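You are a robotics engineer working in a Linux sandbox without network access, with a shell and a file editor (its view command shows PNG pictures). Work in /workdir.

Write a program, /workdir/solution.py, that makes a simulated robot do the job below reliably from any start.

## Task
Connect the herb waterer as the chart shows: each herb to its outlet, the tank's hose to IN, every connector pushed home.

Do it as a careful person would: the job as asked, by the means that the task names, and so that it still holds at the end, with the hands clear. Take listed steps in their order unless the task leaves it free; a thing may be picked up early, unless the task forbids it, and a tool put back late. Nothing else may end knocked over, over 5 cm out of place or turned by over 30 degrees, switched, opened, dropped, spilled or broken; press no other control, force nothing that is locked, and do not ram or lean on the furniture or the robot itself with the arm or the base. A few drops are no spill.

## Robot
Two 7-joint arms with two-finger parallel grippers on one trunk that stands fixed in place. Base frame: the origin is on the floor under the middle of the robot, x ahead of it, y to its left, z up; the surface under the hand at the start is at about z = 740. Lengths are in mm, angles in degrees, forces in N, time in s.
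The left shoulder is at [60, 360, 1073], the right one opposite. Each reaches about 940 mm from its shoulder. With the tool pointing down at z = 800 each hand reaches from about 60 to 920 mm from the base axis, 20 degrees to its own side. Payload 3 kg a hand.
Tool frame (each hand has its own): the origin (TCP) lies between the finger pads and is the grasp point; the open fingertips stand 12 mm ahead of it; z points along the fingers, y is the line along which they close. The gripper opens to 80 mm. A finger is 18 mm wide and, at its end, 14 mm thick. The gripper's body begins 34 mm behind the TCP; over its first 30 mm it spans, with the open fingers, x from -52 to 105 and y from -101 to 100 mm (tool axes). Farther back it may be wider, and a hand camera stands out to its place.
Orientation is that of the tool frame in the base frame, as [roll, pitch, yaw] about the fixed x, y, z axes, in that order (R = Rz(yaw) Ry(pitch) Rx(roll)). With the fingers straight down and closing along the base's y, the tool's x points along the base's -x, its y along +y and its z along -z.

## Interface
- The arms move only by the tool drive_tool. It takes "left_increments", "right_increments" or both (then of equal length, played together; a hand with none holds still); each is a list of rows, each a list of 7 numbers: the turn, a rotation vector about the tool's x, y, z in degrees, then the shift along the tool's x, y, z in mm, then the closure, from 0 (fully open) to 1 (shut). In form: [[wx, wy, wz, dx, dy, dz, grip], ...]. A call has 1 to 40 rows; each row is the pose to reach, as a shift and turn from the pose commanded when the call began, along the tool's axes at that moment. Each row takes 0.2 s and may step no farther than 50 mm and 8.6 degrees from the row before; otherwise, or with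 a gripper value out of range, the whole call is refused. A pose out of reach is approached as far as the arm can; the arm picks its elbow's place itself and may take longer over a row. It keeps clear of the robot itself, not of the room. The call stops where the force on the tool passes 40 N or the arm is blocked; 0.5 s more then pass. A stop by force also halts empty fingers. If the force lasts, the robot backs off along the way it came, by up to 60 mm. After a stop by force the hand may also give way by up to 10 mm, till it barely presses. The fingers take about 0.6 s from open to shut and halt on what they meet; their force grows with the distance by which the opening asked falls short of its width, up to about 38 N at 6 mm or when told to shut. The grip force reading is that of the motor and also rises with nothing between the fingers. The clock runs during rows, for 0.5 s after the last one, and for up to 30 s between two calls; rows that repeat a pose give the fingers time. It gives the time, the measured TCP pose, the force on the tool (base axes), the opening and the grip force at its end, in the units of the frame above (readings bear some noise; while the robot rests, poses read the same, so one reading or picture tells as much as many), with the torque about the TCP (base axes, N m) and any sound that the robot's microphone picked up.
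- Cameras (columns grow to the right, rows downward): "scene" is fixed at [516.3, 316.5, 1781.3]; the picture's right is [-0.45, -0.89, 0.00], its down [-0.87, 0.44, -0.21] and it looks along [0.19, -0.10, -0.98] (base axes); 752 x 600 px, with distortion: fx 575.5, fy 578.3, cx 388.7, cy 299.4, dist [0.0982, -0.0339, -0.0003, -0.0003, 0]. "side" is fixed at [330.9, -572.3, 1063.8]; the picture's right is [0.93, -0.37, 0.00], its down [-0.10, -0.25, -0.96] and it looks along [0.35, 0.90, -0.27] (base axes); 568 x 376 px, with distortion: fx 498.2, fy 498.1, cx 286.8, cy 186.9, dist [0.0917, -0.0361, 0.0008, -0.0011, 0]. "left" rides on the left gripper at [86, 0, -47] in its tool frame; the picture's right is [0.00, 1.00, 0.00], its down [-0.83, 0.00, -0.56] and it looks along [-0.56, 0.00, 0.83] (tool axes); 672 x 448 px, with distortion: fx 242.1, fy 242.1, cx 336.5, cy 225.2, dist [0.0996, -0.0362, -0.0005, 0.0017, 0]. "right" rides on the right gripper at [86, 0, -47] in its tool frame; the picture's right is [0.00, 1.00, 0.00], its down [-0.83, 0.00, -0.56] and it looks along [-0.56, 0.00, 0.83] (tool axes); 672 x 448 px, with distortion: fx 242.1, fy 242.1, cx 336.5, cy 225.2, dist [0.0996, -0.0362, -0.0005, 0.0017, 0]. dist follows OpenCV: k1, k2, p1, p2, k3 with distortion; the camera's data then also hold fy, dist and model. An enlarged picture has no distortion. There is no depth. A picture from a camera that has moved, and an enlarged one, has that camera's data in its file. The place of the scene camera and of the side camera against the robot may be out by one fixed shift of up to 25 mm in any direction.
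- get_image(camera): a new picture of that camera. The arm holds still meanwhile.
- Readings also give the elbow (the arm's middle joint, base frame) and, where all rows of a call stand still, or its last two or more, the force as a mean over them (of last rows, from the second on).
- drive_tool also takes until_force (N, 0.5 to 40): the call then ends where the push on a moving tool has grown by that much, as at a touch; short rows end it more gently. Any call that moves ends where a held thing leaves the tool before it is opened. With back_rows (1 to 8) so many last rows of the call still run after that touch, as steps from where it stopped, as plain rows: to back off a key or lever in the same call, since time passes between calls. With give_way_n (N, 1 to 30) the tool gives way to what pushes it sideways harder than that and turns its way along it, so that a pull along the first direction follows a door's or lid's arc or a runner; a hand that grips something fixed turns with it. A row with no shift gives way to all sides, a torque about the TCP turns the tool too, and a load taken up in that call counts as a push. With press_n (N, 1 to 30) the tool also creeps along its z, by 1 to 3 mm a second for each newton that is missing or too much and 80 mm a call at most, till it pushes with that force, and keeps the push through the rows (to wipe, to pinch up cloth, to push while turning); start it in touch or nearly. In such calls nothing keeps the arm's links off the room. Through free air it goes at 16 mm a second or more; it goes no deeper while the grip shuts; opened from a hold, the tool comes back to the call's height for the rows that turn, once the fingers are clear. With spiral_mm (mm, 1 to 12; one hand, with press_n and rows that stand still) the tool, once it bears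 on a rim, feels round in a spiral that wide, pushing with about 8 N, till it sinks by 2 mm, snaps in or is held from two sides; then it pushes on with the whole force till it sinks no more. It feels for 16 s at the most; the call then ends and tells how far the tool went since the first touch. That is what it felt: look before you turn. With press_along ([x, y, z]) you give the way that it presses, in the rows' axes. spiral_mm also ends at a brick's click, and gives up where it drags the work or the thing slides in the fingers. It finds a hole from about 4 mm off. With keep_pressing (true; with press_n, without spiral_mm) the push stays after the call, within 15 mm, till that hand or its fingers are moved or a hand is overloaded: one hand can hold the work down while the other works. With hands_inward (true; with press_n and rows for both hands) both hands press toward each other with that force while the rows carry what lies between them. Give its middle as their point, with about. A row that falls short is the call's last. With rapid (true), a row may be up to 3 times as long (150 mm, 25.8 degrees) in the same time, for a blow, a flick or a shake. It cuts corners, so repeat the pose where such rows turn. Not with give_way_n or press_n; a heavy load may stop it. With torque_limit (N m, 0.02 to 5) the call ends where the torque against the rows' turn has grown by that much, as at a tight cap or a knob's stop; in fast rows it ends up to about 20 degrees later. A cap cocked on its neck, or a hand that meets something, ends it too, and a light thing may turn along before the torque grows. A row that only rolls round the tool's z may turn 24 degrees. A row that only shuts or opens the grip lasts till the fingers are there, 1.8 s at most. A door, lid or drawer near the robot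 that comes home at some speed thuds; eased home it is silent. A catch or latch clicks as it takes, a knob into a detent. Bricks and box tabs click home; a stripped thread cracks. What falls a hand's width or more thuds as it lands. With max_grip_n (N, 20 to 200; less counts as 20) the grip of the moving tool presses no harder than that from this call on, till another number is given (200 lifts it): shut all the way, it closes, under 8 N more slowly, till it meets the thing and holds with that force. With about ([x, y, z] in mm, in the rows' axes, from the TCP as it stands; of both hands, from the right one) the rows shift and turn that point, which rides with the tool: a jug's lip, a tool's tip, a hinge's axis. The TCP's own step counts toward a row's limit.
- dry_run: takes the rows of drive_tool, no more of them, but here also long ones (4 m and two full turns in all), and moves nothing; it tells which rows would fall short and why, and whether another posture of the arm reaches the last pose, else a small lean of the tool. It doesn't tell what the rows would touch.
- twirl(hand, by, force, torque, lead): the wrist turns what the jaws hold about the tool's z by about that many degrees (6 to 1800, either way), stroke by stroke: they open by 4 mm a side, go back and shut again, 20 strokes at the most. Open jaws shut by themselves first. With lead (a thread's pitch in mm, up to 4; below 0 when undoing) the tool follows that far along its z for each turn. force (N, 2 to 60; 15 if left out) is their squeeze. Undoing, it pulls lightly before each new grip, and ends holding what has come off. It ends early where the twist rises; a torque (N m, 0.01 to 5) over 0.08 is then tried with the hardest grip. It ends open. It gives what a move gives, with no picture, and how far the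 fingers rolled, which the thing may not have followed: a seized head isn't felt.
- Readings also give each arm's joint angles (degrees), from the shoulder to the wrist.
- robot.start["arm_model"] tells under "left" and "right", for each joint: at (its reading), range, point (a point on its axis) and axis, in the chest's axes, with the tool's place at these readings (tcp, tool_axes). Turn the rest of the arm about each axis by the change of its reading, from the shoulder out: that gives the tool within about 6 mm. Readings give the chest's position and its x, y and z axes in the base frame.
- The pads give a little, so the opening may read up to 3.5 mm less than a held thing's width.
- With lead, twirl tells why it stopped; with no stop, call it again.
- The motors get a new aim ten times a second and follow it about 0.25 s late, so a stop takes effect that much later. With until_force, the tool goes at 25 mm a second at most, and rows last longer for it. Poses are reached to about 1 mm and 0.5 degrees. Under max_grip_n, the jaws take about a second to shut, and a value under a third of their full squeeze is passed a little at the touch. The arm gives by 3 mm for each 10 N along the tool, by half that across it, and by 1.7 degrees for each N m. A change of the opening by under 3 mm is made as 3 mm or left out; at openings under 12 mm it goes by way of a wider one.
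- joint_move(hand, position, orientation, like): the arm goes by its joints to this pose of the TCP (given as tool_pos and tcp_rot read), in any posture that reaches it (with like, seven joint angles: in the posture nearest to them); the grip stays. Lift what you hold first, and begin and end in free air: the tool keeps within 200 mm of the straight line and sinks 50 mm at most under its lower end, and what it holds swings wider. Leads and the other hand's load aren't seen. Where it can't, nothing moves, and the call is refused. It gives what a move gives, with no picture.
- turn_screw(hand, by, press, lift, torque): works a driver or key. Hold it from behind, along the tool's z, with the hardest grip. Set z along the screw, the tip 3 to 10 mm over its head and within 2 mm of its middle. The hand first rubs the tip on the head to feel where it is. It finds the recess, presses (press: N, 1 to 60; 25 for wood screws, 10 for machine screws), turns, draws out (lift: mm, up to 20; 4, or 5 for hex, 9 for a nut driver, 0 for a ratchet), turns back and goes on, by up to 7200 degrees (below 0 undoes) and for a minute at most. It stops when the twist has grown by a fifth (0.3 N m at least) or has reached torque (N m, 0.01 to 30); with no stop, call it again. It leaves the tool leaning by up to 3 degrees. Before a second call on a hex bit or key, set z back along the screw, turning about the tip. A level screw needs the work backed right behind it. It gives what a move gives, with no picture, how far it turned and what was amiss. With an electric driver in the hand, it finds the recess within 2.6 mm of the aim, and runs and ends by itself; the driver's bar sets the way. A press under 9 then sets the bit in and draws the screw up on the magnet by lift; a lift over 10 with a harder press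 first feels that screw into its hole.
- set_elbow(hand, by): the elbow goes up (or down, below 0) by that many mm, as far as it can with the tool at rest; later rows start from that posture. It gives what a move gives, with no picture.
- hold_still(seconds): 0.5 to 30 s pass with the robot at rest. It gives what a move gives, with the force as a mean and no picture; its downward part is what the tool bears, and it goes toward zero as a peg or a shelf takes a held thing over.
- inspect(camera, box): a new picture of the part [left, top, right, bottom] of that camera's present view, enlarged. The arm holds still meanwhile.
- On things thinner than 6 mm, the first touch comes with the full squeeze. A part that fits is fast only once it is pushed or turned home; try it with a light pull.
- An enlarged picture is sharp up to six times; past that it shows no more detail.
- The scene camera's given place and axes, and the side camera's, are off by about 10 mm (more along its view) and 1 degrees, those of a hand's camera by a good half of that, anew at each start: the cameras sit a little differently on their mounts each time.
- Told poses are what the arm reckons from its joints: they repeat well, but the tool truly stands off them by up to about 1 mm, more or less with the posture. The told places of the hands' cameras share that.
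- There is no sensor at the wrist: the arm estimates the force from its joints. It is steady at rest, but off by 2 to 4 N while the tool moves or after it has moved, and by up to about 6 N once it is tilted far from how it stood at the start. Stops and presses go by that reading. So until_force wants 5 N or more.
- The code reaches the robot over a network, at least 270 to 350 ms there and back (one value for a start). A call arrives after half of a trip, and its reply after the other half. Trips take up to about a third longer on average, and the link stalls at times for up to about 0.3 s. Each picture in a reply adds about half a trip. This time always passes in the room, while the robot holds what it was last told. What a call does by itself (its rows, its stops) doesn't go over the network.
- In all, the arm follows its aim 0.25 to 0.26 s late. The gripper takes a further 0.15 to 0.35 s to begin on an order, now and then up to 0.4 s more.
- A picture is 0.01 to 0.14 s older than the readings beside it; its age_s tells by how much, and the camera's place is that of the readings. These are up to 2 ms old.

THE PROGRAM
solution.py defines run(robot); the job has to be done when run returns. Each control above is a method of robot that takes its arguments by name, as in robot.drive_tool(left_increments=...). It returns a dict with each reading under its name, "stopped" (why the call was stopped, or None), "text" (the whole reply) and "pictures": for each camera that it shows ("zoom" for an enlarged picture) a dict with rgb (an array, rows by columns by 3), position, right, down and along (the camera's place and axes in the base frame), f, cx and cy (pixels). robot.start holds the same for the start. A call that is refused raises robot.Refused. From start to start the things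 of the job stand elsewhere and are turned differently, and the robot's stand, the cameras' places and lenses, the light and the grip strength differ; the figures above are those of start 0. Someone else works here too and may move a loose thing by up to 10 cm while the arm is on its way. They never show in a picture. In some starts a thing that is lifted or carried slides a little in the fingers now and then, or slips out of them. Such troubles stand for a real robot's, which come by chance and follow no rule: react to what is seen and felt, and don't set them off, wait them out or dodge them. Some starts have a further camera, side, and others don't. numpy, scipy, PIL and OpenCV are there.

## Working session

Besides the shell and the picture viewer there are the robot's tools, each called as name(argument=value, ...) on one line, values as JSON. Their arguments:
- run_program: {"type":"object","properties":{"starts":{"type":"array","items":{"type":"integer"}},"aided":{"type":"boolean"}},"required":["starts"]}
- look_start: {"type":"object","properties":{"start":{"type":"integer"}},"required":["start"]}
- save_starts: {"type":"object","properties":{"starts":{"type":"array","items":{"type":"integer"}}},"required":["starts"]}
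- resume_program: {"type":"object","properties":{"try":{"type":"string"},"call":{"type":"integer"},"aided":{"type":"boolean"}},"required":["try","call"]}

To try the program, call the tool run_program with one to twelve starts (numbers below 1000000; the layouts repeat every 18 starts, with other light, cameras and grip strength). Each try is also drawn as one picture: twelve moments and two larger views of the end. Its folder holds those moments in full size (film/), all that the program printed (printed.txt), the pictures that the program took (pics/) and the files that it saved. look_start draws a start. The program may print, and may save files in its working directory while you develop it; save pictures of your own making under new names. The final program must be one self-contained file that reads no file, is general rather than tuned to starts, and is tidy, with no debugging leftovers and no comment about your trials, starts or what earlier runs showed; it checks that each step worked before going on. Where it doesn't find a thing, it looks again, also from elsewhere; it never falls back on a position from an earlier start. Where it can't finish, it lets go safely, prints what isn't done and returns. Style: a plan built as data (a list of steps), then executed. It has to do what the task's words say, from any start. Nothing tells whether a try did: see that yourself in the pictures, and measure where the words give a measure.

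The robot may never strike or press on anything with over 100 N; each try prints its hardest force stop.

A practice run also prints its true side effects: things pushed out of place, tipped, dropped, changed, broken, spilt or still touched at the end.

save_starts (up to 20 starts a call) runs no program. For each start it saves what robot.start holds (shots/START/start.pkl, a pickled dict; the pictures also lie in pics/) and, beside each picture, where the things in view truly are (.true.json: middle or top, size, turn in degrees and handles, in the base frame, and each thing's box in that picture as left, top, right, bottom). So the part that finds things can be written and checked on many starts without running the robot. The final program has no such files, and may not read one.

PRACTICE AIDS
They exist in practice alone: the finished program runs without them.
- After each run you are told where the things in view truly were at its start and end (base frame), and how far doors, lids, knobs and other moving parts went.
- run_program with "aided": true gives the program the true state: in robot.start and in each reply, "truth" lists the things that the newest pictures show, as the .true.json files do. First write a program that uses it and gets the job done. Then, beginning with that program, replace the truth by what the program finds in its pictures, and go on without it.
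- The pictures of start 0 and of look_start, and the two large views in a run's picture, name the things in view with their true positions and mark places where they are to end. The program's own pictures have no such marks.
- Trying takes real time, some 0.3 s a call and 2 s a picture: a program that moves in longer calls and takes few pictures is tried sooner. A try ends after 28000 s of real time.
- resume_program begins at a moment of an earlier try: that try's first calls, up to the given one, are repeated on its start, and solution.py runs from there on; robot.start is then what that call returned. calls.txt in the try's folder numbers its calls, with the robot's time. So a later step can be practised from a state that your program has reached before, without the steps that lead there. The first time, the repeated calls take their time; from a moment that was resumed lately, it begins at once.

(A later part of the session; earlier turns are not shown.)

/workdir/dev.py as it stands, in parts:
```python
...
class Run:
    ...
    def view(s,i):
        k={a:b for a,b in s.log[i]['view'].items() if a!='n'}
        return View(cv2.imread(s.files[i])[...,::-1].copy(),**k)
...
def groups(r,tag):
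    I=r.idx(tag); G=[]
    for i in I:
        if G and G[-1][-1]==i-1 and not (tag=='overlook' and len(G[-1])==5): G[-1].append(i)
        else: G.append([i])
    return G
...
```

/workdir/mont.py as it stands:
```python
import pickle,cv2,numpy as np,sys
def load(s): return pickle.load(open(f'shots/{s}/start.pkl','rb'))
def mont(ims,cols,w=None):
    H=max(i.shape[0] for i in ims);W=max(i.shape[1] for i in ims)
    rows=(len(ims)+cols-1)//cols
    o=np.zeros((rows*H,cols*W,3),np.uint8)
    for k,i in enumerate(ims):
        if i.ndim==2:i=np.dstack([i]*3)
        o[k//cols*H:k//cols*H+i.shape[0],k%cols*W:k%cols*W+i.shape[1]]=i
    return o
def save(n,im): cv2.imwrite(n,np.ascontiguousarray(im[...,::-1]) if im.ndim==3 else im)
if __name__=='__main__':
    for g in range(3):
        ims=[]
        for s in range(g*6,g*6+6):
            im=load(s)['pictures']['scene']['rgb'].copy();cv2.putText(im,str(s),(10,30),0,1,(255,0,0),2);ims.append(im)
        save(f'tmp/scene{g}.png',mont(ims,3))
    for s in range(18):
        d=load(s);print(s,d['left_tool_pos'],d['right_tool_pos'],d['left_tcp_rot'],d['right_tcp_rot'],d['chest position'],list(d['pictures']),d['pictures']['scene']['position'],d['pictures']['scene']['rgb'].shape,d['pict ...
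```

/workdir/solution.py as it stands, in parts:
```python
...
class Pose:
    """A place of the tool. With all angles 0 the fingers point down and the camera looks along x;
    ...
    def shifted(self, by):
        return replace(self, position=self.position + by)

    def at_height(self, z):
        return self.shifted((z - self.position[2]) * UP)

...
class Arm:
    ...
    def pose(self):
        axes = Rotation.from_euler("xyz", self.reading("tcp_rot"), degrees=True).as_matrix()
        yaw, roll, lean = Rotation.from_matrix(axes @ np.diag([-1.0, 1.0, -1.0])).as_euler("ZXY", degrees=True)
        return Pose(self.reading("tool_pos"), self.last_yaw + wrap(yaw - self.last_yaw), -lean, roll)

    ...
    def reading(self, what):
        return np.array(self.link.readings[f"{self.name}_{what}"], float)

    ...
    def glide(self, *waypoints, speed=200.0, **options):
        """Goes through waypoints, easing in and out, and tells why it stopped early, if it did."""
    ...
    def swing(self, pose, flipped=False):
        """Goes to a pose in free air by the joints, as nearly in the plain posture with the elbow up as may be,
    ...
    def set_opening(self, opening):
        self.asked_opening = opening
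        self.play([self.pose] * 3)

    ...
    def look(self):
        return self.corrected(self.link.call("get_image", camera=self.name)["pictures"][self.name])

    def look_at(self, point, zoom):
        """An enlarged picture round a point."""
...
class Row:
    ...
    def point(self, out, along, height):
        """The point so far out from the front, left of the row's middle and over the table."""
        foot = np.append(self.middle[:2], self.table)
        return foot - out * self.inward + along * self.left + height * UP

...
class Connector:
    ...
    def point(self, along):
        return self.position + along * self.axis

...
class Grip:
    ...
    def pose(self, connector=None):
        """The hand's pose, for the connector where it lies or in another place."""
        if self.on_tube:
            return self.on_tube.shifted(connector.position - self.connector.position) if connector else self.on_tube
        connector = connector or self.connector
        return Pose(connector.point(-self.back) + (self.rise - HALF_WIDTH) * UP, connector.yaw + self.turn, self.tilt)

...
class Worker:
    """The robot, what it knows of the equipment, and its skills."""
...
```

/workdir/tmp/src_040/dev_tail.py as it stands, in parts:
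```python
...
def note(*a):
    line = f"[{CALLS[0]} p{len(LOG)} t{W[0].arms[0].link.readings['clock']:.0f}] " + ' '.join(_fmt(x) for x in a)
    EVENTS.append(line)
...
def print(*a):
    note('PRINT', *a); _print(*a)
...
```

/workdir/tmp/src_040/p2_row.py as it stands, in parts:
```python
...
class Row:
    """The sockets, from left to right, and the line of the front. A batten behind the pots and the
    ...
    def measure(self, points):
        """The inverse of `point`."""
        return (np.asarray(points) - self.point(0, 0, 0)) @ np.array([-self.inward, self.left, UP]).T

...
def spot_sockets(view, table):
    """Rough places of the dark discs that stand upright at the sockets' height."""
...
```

```bash
cd /workdir && cat src/p5_trace.py; cat exh.py; cat ex.py; ls runs | tail -30
```

```text
# ------------------------------------------------------------------- tubes

TUBE_LENGTH, HOSE_LENGTH = 554.0, 400.0
STRIDE = 5.0
TURNS = np.radians([0, -3, 3, -7, 7, -12, 12, -19, 19, -28, 28])
NO_PATH = 90.0


def thin_out(points, ways, costs):
    """The states of a search to go on with: the cheapest, but not so many from one place that a
    bundle of tubes could crowd out the branches that leave it."""
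    def cells(states, size, angle):
        return np.round(np.column_stack([points[states, :2] / size, ways[states] / angle])).astype(np.int64) @ [1 << 32, 1 << 16, 1]

    order = np.argsort(costs)
    order = order[costs[order] < costs[order[0]] + 25]
    order = order[np.sort(np.unique(cells(order, 1.5, 0.1), return_index=True)[1])]
    regions = cells(order, 8.0, 0.5)
    grouped = np.argsort(regions, kind="stable")
    ranks = np.empty(len(order))
    ranks[grouped] = np.arange(len(order)) - np.searchsorted(regions[grouped], regions[grouped])
    return order[np.argsort(costs[order] + 0.7 * ranks)[:700]]


def spread_along(survey, likeness, start):
    """A beam search along the tube behind a connector. It pays for leaving the black and for bending,
    and yields its places, bearings (in radians), costs and history at each stride."""
    raised = start.position[2] - survey.row.table - TUBE_RADIUS
    places = start.point(TAIL)[None, :2] + np.outer([0, -1.5, 1.5], heading(start.yaw + 90)[:2])
    ways, costs, history = np.full(3, np.radians(start.yaw + 180)), np.zeros(3), []
    falling_for, height = 20.0 + 2.8 * raised, raised
    for count in range(1, int((TUBE_LENGTH + 45) / STRIDE)):
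        lower = raised * (0.5 + 0.5 * np.cos(np.pi * min(count * STRIDE / falling_for, 1.0)))
        stride, height = np.sqrt(STRIDE ** 2 - (height - lower) ** 2), lower
        parents = np.repeat(np.arange(len(ways)), len(TURNS))
        turns = np.tile(TURNS, len(ways))
        ways = ways[parents] + turns
        steps = stride * np.column_stack([np.cos(ways), np.sin(ways)])
        points = np.column_stack([places[parents] + steps, np.full(len(ways), survey.row.table + TUBE_RADIUS + height)])
        halfway = points - np.column_stack([steps / 2, np.zeros(len(ways))])
        black = sample(likeness, survey.pixels(np.stack([halfway, points]))).mean(axis=0)
        costs = costs[parents] + 2.5 * (1 - black) + 5.0 * turns ** 2
        kept = thin_out(points, ways, costs)
        places, ways, costs = points[kept, :2], ways[kept], costs[kept]
        history.append((points[kept], parents[kept]))
        yield places, ways, costs, history


def follow_tube(survey, start, goals, likeness):
    """For each goal the cost and the points of the likeliest tube of the known length from the start's
    boot to the goal's."""
    leeway = 4.0 + 0.2 * (start.position[2] - survey.row.table - TUBE_RADIUS)
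    best = [(NO_PATH, None)] * len(goals)
    for places, ways, costs, history in spread_along(survey, likeness, start):
        length = len(history) * STRIDE
        for index, goal in enumerate(goals if length >= TUBE_LENGTH - 50 else ()):
            gaps = goal.point(TAIL)[:2] - places
            ahead, beside = gaps @ goal.axis[:2], gaps @ heading(goal.yaw + 90)[:2]
            totals = (costs + (beside / 3) ** 2 + (np.maximum(np.abs(ahead) - 4, 0) / 2) ** 2
                      + (wrap(np.degrees(ways) - goal.yaw) / 20) ** 2 + ((length + ahead - TUBE_LENGTH) / leeway) ** 2)
            if totals.min() < best[index][0]:
                best[index] = (totals.min(), path_to(totals.argmin(), history))
    return best


def first_stretch(survey, connector):
    """The points of the tube or hose behind a connector, as far as can be told without its other end."""
    likeness = survey.middles if connector.colour == "green" else cv2.blur(survey.blue.astype(np.float32), (5, 5))
    return path_to(0, next(islice(spread_along(survey, likeness, connector), 44, None))[-1])


def hanging_tube(survey, other_ends):
    """The points, from the table's edge on, of the tube that joins one of these ends to a connector
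    that is seen to hang over the edge, or None."""
    green = (tint(cv2.GaussianBlur(survey.rgb, (0, 0), 0.7), "green") > 0.05) & survey.beyond
    crowding = cv2.GaussianBlur(green.astype(np.float32), (0, 0), 3.0)
    if crowding.max() < 0.4:
        return None
    hanging = survey.points(np.array(np.unravel_index(crowding.argmax(), crowding.shape)[::-1]))
    least, path = NO_PATH, None
    for end in other_ends:
        for _, ways, costs, history in spread_along(survey, survey.middles, end):
            points = history[-1][0]
            gaps = hanging - points
            totals = (costs - 0.15 * len(history) + np.linalg.norm(gaps, axis=1) / 20
                      + (wrap(np.degrees(np.arctan2(gaps[:, 1], gaps[:, 0]) - ways)) / 40) ** 2)
            totals[survey.row.measure(points)[:, 0] < survey.edge - 5] = np.inf
            if totals.min() < least:
                least, path = totals.min(), path_to(totals.argmin(), history)[::-1]
    return None if path is None else path[survey.row.measure(path)[:, 0] < survey.edge]


def reach_of(row, one, other, length=TUBE_LENGTH):
    """How far out from the front a tube reaches that bows outward between two points."""
    (out, along, _), (other_out, other_along, _) = row.measure([one, other])
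    chord = max(np.hypot(out - other_out, along - other_along), 1.0)
    bulge = 0.43 * np.sqrt(max(length ** 2 - chord ** 2, 0.0)) * abs(along - other_along) / chord
    parts = np.linspace(0, 1, 21)
    return np.max(out + (other_out - out) * parts + 4 * bulge * parts * (1 - parts))


def path_to(state, history):
    path = []
    for points, parents in reversed(history):
        path.append(points[state])
        state = parents[state]
    return np.array(path[::-1])


@dataclass(eq=False)
class Tube:
    """Two connectors that seem joined, how sure that is, and the tube's points from the first on."""
    ends: tuple
    sureness: float
    path: np.ndarray

    @property
    def points(self):
        return np.vstack([self.ends[0].position, self.path, self.ends[1].position])

    def other_end(self, end):
        return self.ends[self.ends[0] is end]

    def path_from(self, end):
        return self.path if end is self.ends[0] else self.path[::-1]


def pairings(indices):
    """All ways to pair an even number of indices."""
    if not indices:
        return [[]]
    first, rest = indices[0], indices[1:]
    return [[(first, other)] + more for other in rest for more in pairings([k for k in rest if k != other])]


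def recognise(earlier, present):
    """For each earlier connector the index of the present one that it is, and how sure that is."""
    def unlikeness(a, b):
        moved = np.linalg.norm(a.position - b.position) / 4 + abs(wrap(a.yaw - b.yaw)) / 12
        return 4.0 * np.log1p(moved ** 2)

    costs = np.array([[unlikeness(a, b) for b in present] + [40.0] * len(earlier) for a in earlier])
    rows, columns = linear_sum_assignment(costs)
    known = {}
    for index, match in zip(rows, columns):
        if match < len(present):
            barred = costs.copy()
            barred[index, match] = 1e3
            known[earlier[index]] = match, barred[linear_sum_assignment(barred)].sum() - costs[rows, columns].sum()
    return known


def find_tubes(survey, ends, expected, earlier_tubes):
    """Pairs the ends by the tubes that are seen now, and by which of them were joined before. Where
    fewer ends are seen than expected, stand-ins take the places of the missing ones."""
    likeness = survey.middles.copy()
    for connector in survey.connectors:
        likeness = np.maximum(likeness, np.float32(0.6) * cv2.dilate(survey.silhouette(connector), disc_kernel(2)))
    seen, count = len(ends), max(expected, len(ends) + len(ends) % 2)
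    costs, paths = np.full((count, count), NO_PATH), {}
    for a, start in enumerate(ends[:-1]):
        for b, (cost, path) in enumerate(follow_tube(survey, start, ends[a + 1:], likeness), a + 1):
            costs[a, b], paths[a, b] = cost, np.zeros((0, 3)) if path is None else path
    costs = 12.0 * np.log1p((costs - min(costs.min(), 35.0)) / 8.0)
    costs[:seen, seen:], costs[seen:] = 8.0, 0.0
    known = recognise([end for tube in earlier_tubes for end in tube.ends], ends) if earlier_tubes and ends else {}
    for tube in earlier_tubes:
        found = sorted(known[end] for end in tube.ends if end in known)
        if found:
            partner = found[1][0] if len(found) == 2 else slice(seen, None)
            costs[found[0][0], partner] -= min(tube.sureness / 2, 20.0 * len(found), *(sure for _, sure in found))
    ways = np.array(pairings(list(range(count))))
    totals = costs[ways[..., 0], ways[..., 1]].sum(axis=1)
    tubes = []
    for a, b in ways[totals.argmin()]:
        if b < seen:
            without = totals[~np.all(ways == (a, b), axis=2).any(axis=1)]
            tubes.append(Tube((ends[a], ends[b]), without.min(initial=totals.min() + NO_PATH) - totals.min(), paths[a, b]))
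    return tubes
def tr(w,k):
    T=[t for t in w.arms[0].link.readings['truth'] if t['name']=='green connector']
    t=min(T,key=lambda t:np.linalg.norm(np.array(t['centre'])-w.row.sockets[k])); return t['centre'],t['tilt']
def st(a,pose,tag=''):
    note(tag,a.pose.position-pose.position,np.round(a.pose.angles-pose.angles,1),'F',a.force,'M',np.round(a.reading('moment')*100),a.opening)
RESUME=('035_start111',283)
029_start115
029_start118
029_start121
029_start122
030_start115
031_start108
031_start109
031_start110
031_start112
031_start113
031_start119
031_start123
031_start125
032_start113
033_start113
034_start109
035_start111
035_start114
035_start116
035_start117
035_start120
035_start124
036_start117
037_start124
038_start124
039_start111
040_start219
040_start225
040_start228
040_start232
```

```bash
cd /workdir && cat > ex.py <<'EOF'
RESUME=('040_start219',307)
def EXPERIMENT(robot):
    w=Worker(robot); a,b=w.arms; row=w.row
    a.last_yaw=-79
    def rep(t): note(t,a,a.reading('moment'))
    rep('start'); a.look()
    a.set_opening(22.0); rep('open'); a.look()
    a.glide(a.pose.at_height(row.table+60),speed=80.0); rep('60'); a.look()
    p=a.pose.position
    b.swing(Pose(p+np.array([0,-190,120.]),90,50)); b.look_at(p+[0,0,-5],2.5)
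    a.glide(a.pose.at_height(row.table+120),speed=80.0); rep('120'); a.look()
    b.look_at(a.pose.position,2.5)
    s=a.glide(a.pose.at_height(row.table+300),until_force=5.0); rep('stop '+str(s)); a.look()
    b.look_at(a.pose.position,2)
EOF
cat src/p*.py src/dev_tail.py exh.py ex.py > solution.py
```

```text
(no output)
```

resume_program(try="040_start219", call=307, aided=true)

```text
start 219: the program ran to its end; ended at 609 s after 13 calls; force stops 0; side effects: hw tube is still touched; picture: runs/041_start219/film.png
truly, at the start (base frame, mm): black tube middle [436.0, 13.0, 743.0]; green connector middle [437.0, 310.0, 748.0], turned 168.0 degrees; green connector middle [434.0, -283.0, 748.0], turned 175.0 degrees; black tube middle [466.0, 93.0, 743.0]; green connector middle [444.0, 389.0, 748.0], turned 172.0 degrees; green connector middle [488.0, -203.0, 748.0], turned 180.0 degrees; black tube middle [525.0, -70.0, 743.0]; green connector middle [502.0, 226.0, 748.0], turned 145.0 degrees; green connector middle [554.0, -366.0, 748.0], turned 166.0 degrees; black tube middle [533.0, 90.0, 743.0]; green connector middle [505.0, 385.0, 748.0], turned 164.0 degrees; green connector middle [554.0, -207.0, 748.0], turned 179.0 degrees; black tube middle [614.0, 82.0, 743.0]; green connector middle [626.0, 378.0, 748.0], turned 158.0 degrees; green connector middle [601.0, -215.0, 748.0], turned 103.0 degrees; blue hose middle [601.0, -236.0, 746.0]
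truly, at the end (base frame, mm): black tube middle [432.0, 14.0, 743.0]; green connector middle [437.0, 310.0, 748.0], turned 175.0 degrees; green connector middle [434.0, -283.0, 748.0], turned 179.0 degrees; black tube middle [446.0, 93.0, 743.0]; green connector middle [444.0, 389.0, 748.0], turned -177.0 degrees; green connector middle [484.0, -199.0, 748.0], turned -161.0 degrees; black tube middle [543.0, -93.0, 832.0]; green connector middle [646.0, 48.0, 781.0], turned -155.0 degrees; green connector middle [667.0, -284.0, 780.0], turned 19.0 degrees; black tube middle [496.0, 142.0, 750.0]; green connector middle [668.0, 285.0, 780.0], turned 71.0 degrees; green connector middle [517.0, -120.0, 748.0], turned -156.0 degrees; black tube middle [536.0, 199.0, 756.0]; green connector middle [668.0, 385.0, 780.0], turned -12.0 degrees; green connector middle [650.0, 11.0, 780.0], turned -148.0 degrees; blue hose middle [573.0, -256.0, 754.0]
```

```bash
cd /workdir; cat runs/041_start219/events.txt | cut -c1-250; cat runs/041_start219/printed.txt | head; python - <<'EOF'
from dev import *
r=Run('041_start219')
ims=[cv2.resize(r.view(i).rgb,(588,392)) for i in range(len(r.log))]
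save('tmp/a.png',mont(ims,3))
EOF
```

```text
[307 p0 t593] start left [196.9 -61.2  16.8] [-79.1  12.3   0.1] F[-0.1 -0.6  2.3] o4.0 [-0.  -0.2 -0. ]
[309 p1 t595] open left [196.1 -61.6  17.3] [-79.1  12.3   0.2] F[ 1.2 -0.1  2. ] o21.4 [ 0.  -0.3  0. ]
[311 p2 t597] 60 left [197.4 -61.2  58.6] [-79.1  12.3   0.2] F[-1.5 -0.5  0.1] o21.4 [ 0.1 -0.3 -0. ]
[315 p4 t604] 120 left [196.3 -60.2 119.7] [-79.   12.3   0.3] F[ 4.  -1.1 -1.3] o21.1 [ 0.2 -0.3 -0.1]
[318 p6 t608] stop stopped in row 2 (left hand): the force on the tool changed by as much as was asked; the commanded pose now lies on the row's line, as far along as the tool got left [194.7 -62.2 162.2] [-78.9  12.5   0.8] F[ 1.9 -2.7 -2.2] o21.4 [
```

View /workdir/tmp/a.png

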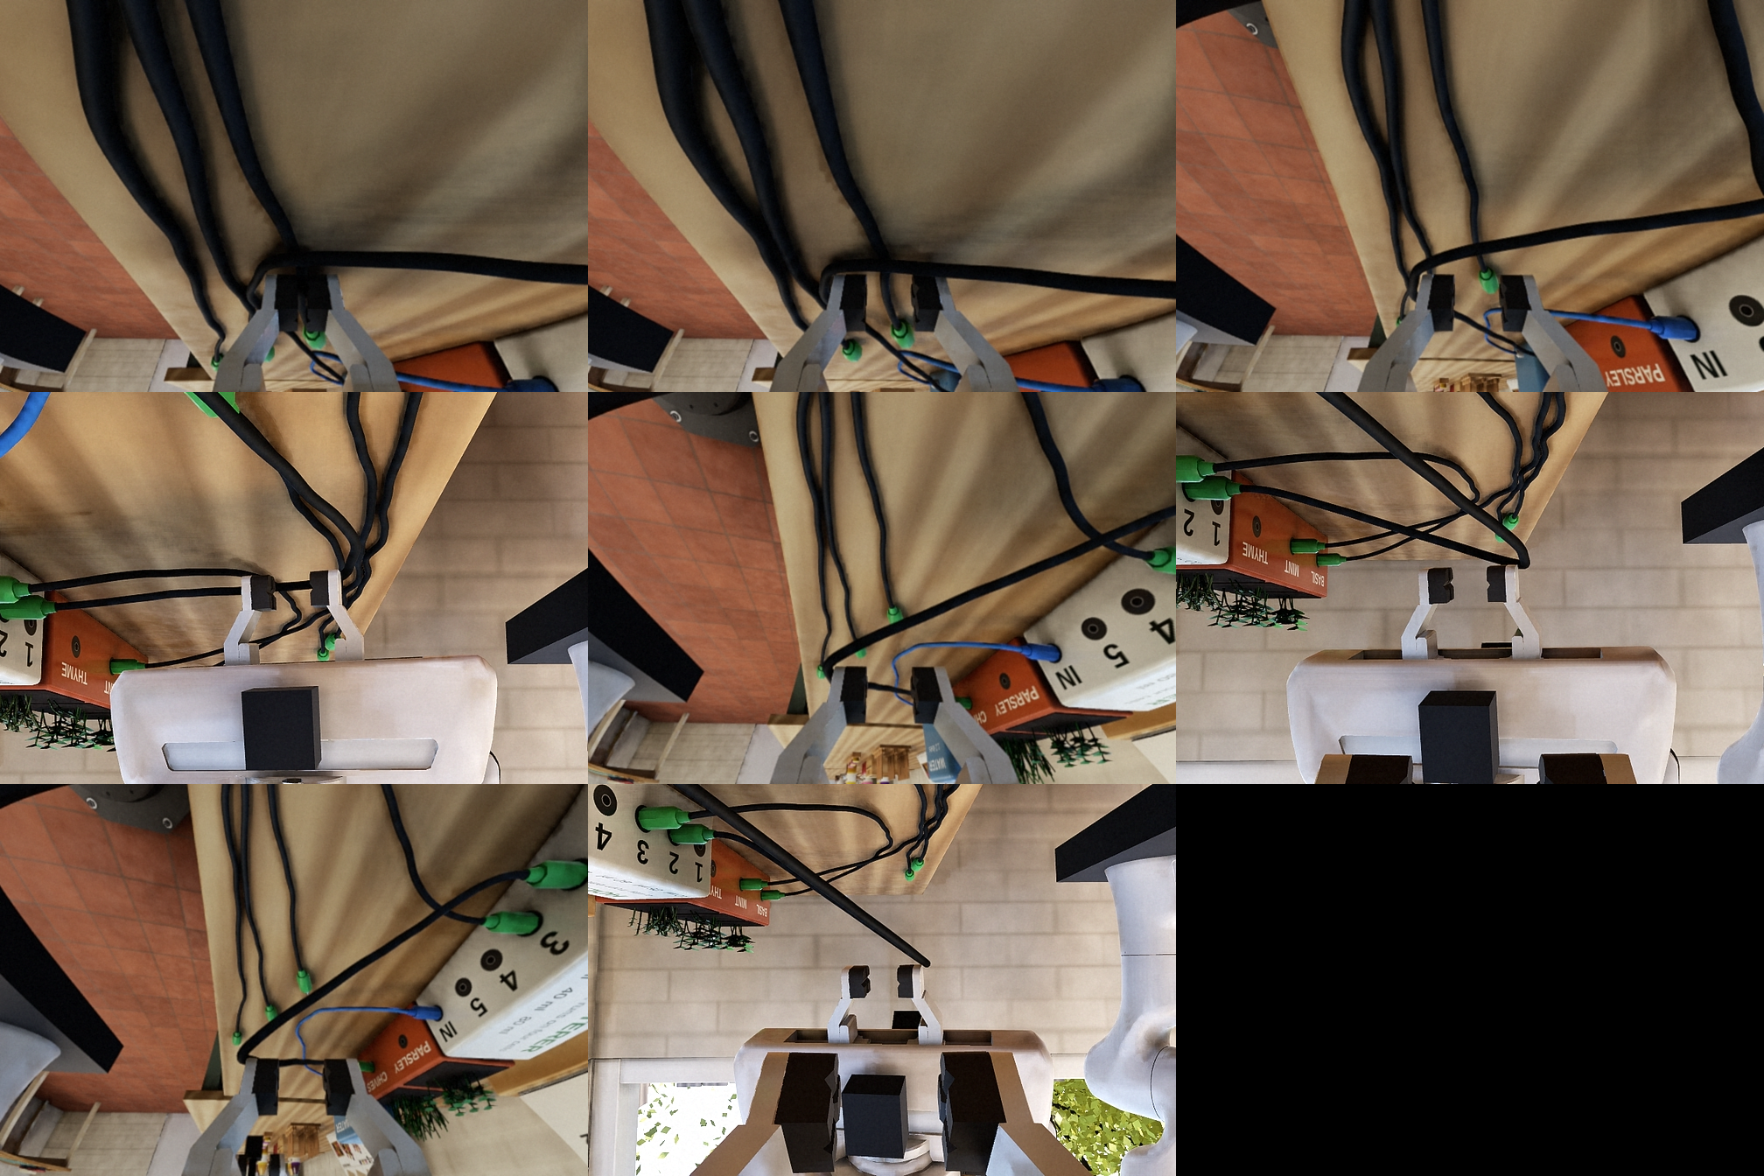

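```bash
cd /workdir && cat > ex.py <<'EOF'
RESUME=('040_start219',307)
def EXPERIMENT(robot):
    w=Worker(robot); a,b=w.arms; row=w.row
    a.last_yaw=-79
    def rep(t): note(t,a,a.reading('moment'))
    start=row.point(138.3,-133.9,14)
    a.set_opening(22.0); rep('open')
    a.glide(a.pose.at_height(row.table+35),speed=80.0); rep('35'); a.look()
    p0=a.pose
    for part in (0.25,0.5,0.75,1.0):
        a.glide(p0.shifted(part*(start-p0.position)*[1,1,0]),speed=80.0); rep(part); a.look()
    a.glide(a.pose.at_height(row.table+120),speed=80.0); rep('120'); a.look()
EOF
cat src/p*.py src/dev_tail.py exh.py ex.py > solution.py
```

```text
(no output)
```

resume_program(try="040_start219", call=307, aided=true)

```text
start 219: the program ran to its end; ended at 608 s after 13 calls; force stops 0; side effects: none; picture: runs/042_start219/film.png
truly, at the start (base frame, mm): black tube middle [436.0, 13.0, 743.0]; green connector middle [437.0, 310.0, 748.0], turned 168.0 degrees; green connector middle [434.0, -283.0, 748.0], turned 175.0 degrees; black tube middle [466.0, 93.0, 743.0]; green connector middle [444.0, 389.0, 748.0], turned 172.0 degrees; green connector middle [488.0, -203.0, 748.0], turned 180.0 degrees; black tube middle [525.0, -70.0, 743.0]; green connector middle [502.0, 226.0, 748.0], turned 145.0 degrees; green connector middle [554.0, -366.0, 748.0], turned 166.0 degrees; black tube middle [533.0, 90.0, 743.0]; green connector middle [505.0, 385.0, 748.0], turned 164.0 degrees; green connector middle [554.0, -207.0, 748.0], turned 179.0 degrees; black tube middle [614.0, 82.0, 743.0]; green connector middle [626.0, 378.0, 748.0], turned 158.0 degrees; green connector middle [601.0, -215.0, 748.0], turned 103.0 degrees; blue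 hose middle [601.0, -236.0, 746.0]
truly, at the end (base frame, mm): black tube middle [432.0, 14.0, 743.0]; green connector middle [437.0, 310.0, 748.0], turned 175.0 degrees; green connector middle [434.0, -283.0, 748.0], turned 179.0 degrees; black tube middle [446.0, 93.0, 743.0]; green connector middle [444.0, 389.0, 748.0], turned -177.0 degrees; green connector middle [484.0, -199.0, 748.0], turned -161.0 degrees; black tube middle [536.0, -106.0, 757.0]; green connector middle [668.0, 60.0, 780.0], turned -69.0 degrees; green connector middle [667.0, -285.0, 780.0], turned 121.0 degrees; black tube middle [496.0, 142.0, 750.0]; green connector middle [668.0, 285.0, 780.0], turned 72.0 degrees; green connector middle [517.0, -120.0, 748.0], turned -156.0 degrees; black tube middle [541.0, 205.0, 755.0]; green connector middle [668.0, 385.0, 780.0], turned -12.0 degrees; green connector middle [668.0, 22.0, 780.0], turned -155.0 degrees; blue hose middle [578.0, -250.0, 754.0]
```

```bash
cd /workdir; cat runs/042_start219/events.txt | cut -c1-150; python - <<'EOF'
from dev import *
r=Run('042_start219')
ims=[cv2.resize(r.view(i).rgb,(420,280),interpolation=cv2.INTER_AREA) for i in range(len(r.log))]
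save('tmp/a.png',mont(ims,3))
EOF
```

```text
[308 p0 t595] open left [196.1 -61.2  17.2] [-79.1  12.3   0.2] F[ 1.8 -0.3  2.5] o21.4 [ 0.  -0.2 -0.1]
[309 p0 t596] 35 left [197.2 -60.6  34.4] [-79.1  12.3   0.2] F[ 0.   0.3 -0.1] o21.4 [-0.1 -0.3 -0.1]
[311 p1 t598] 0.25 left [182.4 -80.2  34.5] [-79.1  12.2   0.1] F[-2.9  1.3  1.6] o21.8 [-0.1 -0.4 -0.1]
[313 p2 t600] 0.50 left [167.6 -97.   34.3] [-79.1  12.2   0.1] F[-2.4 -0.6  1.9] o21.8 [ 0.  -0.3  0. ]
[315 p3 t603] 0.75 left [ 153.4 -115.9   34.1] [-79.1  12.2   0.1] F[-2.6 -0.4  1.8] o21.8 [-0.  -0.3  0. ]
[317 p4 t605] 1.00 left [ 138.  -133.7   34.8] [-79.1  12.2   0.1] F[-2.5 -1.1  2.6] o21.8 [ 0.1 -0.3 -0.1]
[319 p5 t608] 120 left [ 138.5 -133.3  119.9] [-79.1  12.4   0.2] F[-1.4 -1.6  0.3] o21.8 [ 0.1 -0.2 -0.1]
```

View /workdir/tmp/a.png

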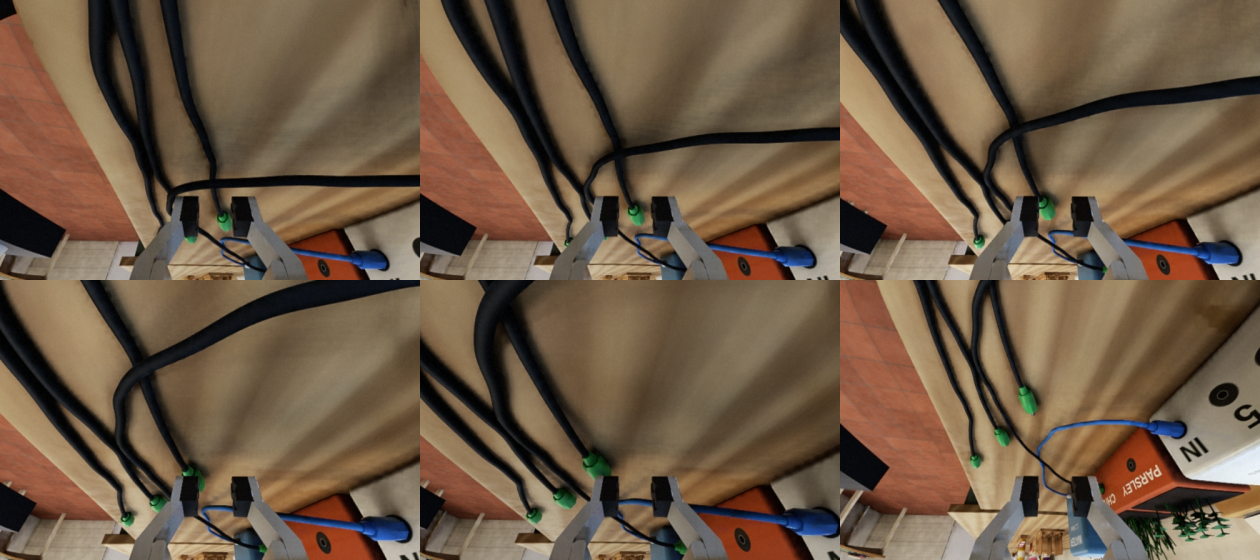

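```bash
cd /workdir && sh build.sh; python - <<'EOF'
from dev import *
r=Run('040_start219')
row=Row(r.notes['sockets']);G=groups(r,'overlook')
print(row.measure(row.sockets)[:,:2].T)
for k in (10,11,12,13,20,25):
    d=np.array([d for i in G[k] for d in spot_sockets(r.view(i),row.table)])
    print(k,row.measure(d)[:,:2].T)
for e in r.log[118:119]:
    for t in e['truth']: print(t)
EOF
sed -n 1,200p src/p3_chart.py | grep -n "def tint" -A14
```

```text
[[  -0.1   -0.2   -0.     0.2    0.2    0.2    0.1    0.    -0.    -0.1   -0.2]
 [ 347.4  247.7  147.9   63.1   25.2  -12.7  -50.6  -88.5 -136.6 -221.5 -321.6]]
10 [[  -1.    -2.1   -2.    -2.1   -1.1   -2.1   -2.1   -2.2   -2.2   -2.1]
 [-222.7   61.5  -52.3  -90.5 -222.5  148.1   61.5  -52.5  -90.5  148.5]]
11 [[   4.     4.    -1.6   -1.8]
 [-213.6 -213.5  148.4  148.8]]
12 [[   3.3    3.3   -1.2   -1.3]
 [-215.8 -215.9  149.7  150.6]]
13 [[ -78.7    2.6    2.8   -1.7   -1.9]
 [ 140.6 -216.1 -216.2  148.4  149.8]]
20 [[   3.1    3.2   -1.1   -1.3]
 [-216.6 -216.6  147.6  148.5]]
25 [[-588.4    2.7    2.9   -1.4   -1.7]
 [-199.3 -215.9 -215.8  149.3  151.4]]
{'name': 'black tube', 'centre': [432.0, 14.0, 743.0], 'corners': [[434.0, -263.0, 748.0], [435.0, 290.0, 748.0], [435.0, 290.0, 748.0], [434.0, -263.0, 748.0]], 'top_z': 748.0}
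{'name': 'green connector', 'centre': [437.0, 310.0, 748.0], 'size': [15.0, 15.0, 46.0], 'yaw': 175.0, 'tilt': 90, 'foot_top_z': [740.0, 755.0]}
{'name': 'green connector', 'centre': [434.0, -283.0, 748.0], 'size': [15.0, 15.0, 46.0], 'yaw': 179.0, 'tilt': 90, 'foot_top_z': [740.0, 755.0]}
{'name': 'black tube', 'centre': [446.0, 93.0, 743.0], 'corners': [[477.0, -179.0, 748.0], [445.0, 368.0, 748.0], [445.0, 368.0, 748.0], [477.0, -179.0, 748.0]], 'top_z': 748.0}
{'name': 'green connector', 'centre': [444.0, 389.0, 748.0], 'size': [15.0, 15.0, 46.0], 'yaw': -177.0, 'tilt': 90, 'foot_top_z': [740.0, 755.0]}
{'name': 'green connector', 'centre': [484.0, -199.0, 748.0], 'size': [15.0, 15.0, 46.0], 'yaw': -161.0, 'tilt': 90, 'foot_top_z': [740.0, 755.0]}
{'name': 'black tube', 'centre': [474.0, -131.0, 759.0], 'corners': [[627.0, -270.0, 780.0], [552.0, 11.0, 779.0], [367.0, -75.0, 735.0], [466.0, -195.0, 755.0]], 'top_z': 780.0}
{'name': 'green connector', 'centre': [569.0, 23.0, 780.0], 'size': [15.0, 15.0, 46.0], 'yaw': -23.0, 'tilt': 91, 'foot_top_z': [772.0, 788.0]}
{'name': 'green connector', 'centre': [648.0, -273.0, 780.0], 'size': [15.0, 15.0, 46.0], 'yaw': -144.0, 'tilt': 90, 'foot_top_z': [772.0, 788.0]}
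{'name': 'black tube', 'centre': [496.0, 142.0, 749.0], 'corners': [[647.0, 285.0, 780.0], [506.0, 274.0, 750.0], [506.0, -96.0, 747.0], [508.0, -101.0, 748.0]], 'top_z': 780.0}
{'name': 'green connector', 'centre': [667.0, 285.0, 780.0], 'size': [15.0, 15.0, 46.0], 'yaw': 71.0, 'tilt': 90, 'foot_top_z': [772.0, 788.0]}
{'name': 'green connector', 'centre': [517.0, -120.0, 748.0], 'size': [15.0, 15.0, 46.0], 'yaw': -156.0, 'tilt': 90, 'foot_top_z': [740.0, 755.0]}
{'name': 'black tube', 'centre': [527.0, 176.0, 756.0], 'corners': [[647.0, 385.0, 779.0], [602.0, 374.0, 771.0], [511.0, -14.0, 763.0], [573.0, -20.0, 779.0]], 'top_z': 779.0}
{'name': 'green connector', 'centre': [668.0, 385.0, 780.0], 'size': [15.0, 15.0, 46.0], 'yaw': -13.0, 'tilt': 91, 'foot_top_z': [772.0, 788.0]}
{'name': 'green connector', 'centre': [590.0, -8.0, 780.0], 'size': [15.0, 15.0, 46.0], 'yaw': -121.0, 'tilt': 91, 'foot_top_z': [772.0, 788.0]}
{'name': 'blue hose', 'centre': [565.0, -270.0, 754.0], 'corners': [[644.0, -401.0, 760.0], [641.0, -123.0, 779.0], [549.0, -177.0, 762.0], [581.0, -396.0, 745.0]], 'top_z': 779.0}
5:def tint(rgb, colour):
6-    """How green or blue each pixel is: above 0 on a thing of that colour."""
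7-    red, green, blue = np.moveaxis(rgb.astype(np.float32), -1, 0)
8-    if colour == "green":
9-        return (green - np.maximum(red, 0.85 * blue)) / (green + 40) - 0.06
10-    return (blue - np.maximum(red, 0.9 * green)) / (blue + 40) - 0.2
11-
12-
13-def words_in(strip, focus):
14-    """The words in a strip that holds one line of print, left to right, each as its middle column and
15-    its shape. The slice `focus` tells columns where print is sure to be."""
16-    grey = cv2.GaussianBlur(strip[..., 1].astype(np.float32), (0, 0), 0.8)
17-    ink = np.abs(grey - np.median(grey[:, focus]))
18-    level = 0.5 * np.percentile(ink[len(ink) // 4:-len(ink) // 4, focus], 97)
19-    _, parts, boxes, _ = cv2.connectedComponentsWithStats((ink > level).astype(np.uint8))
```

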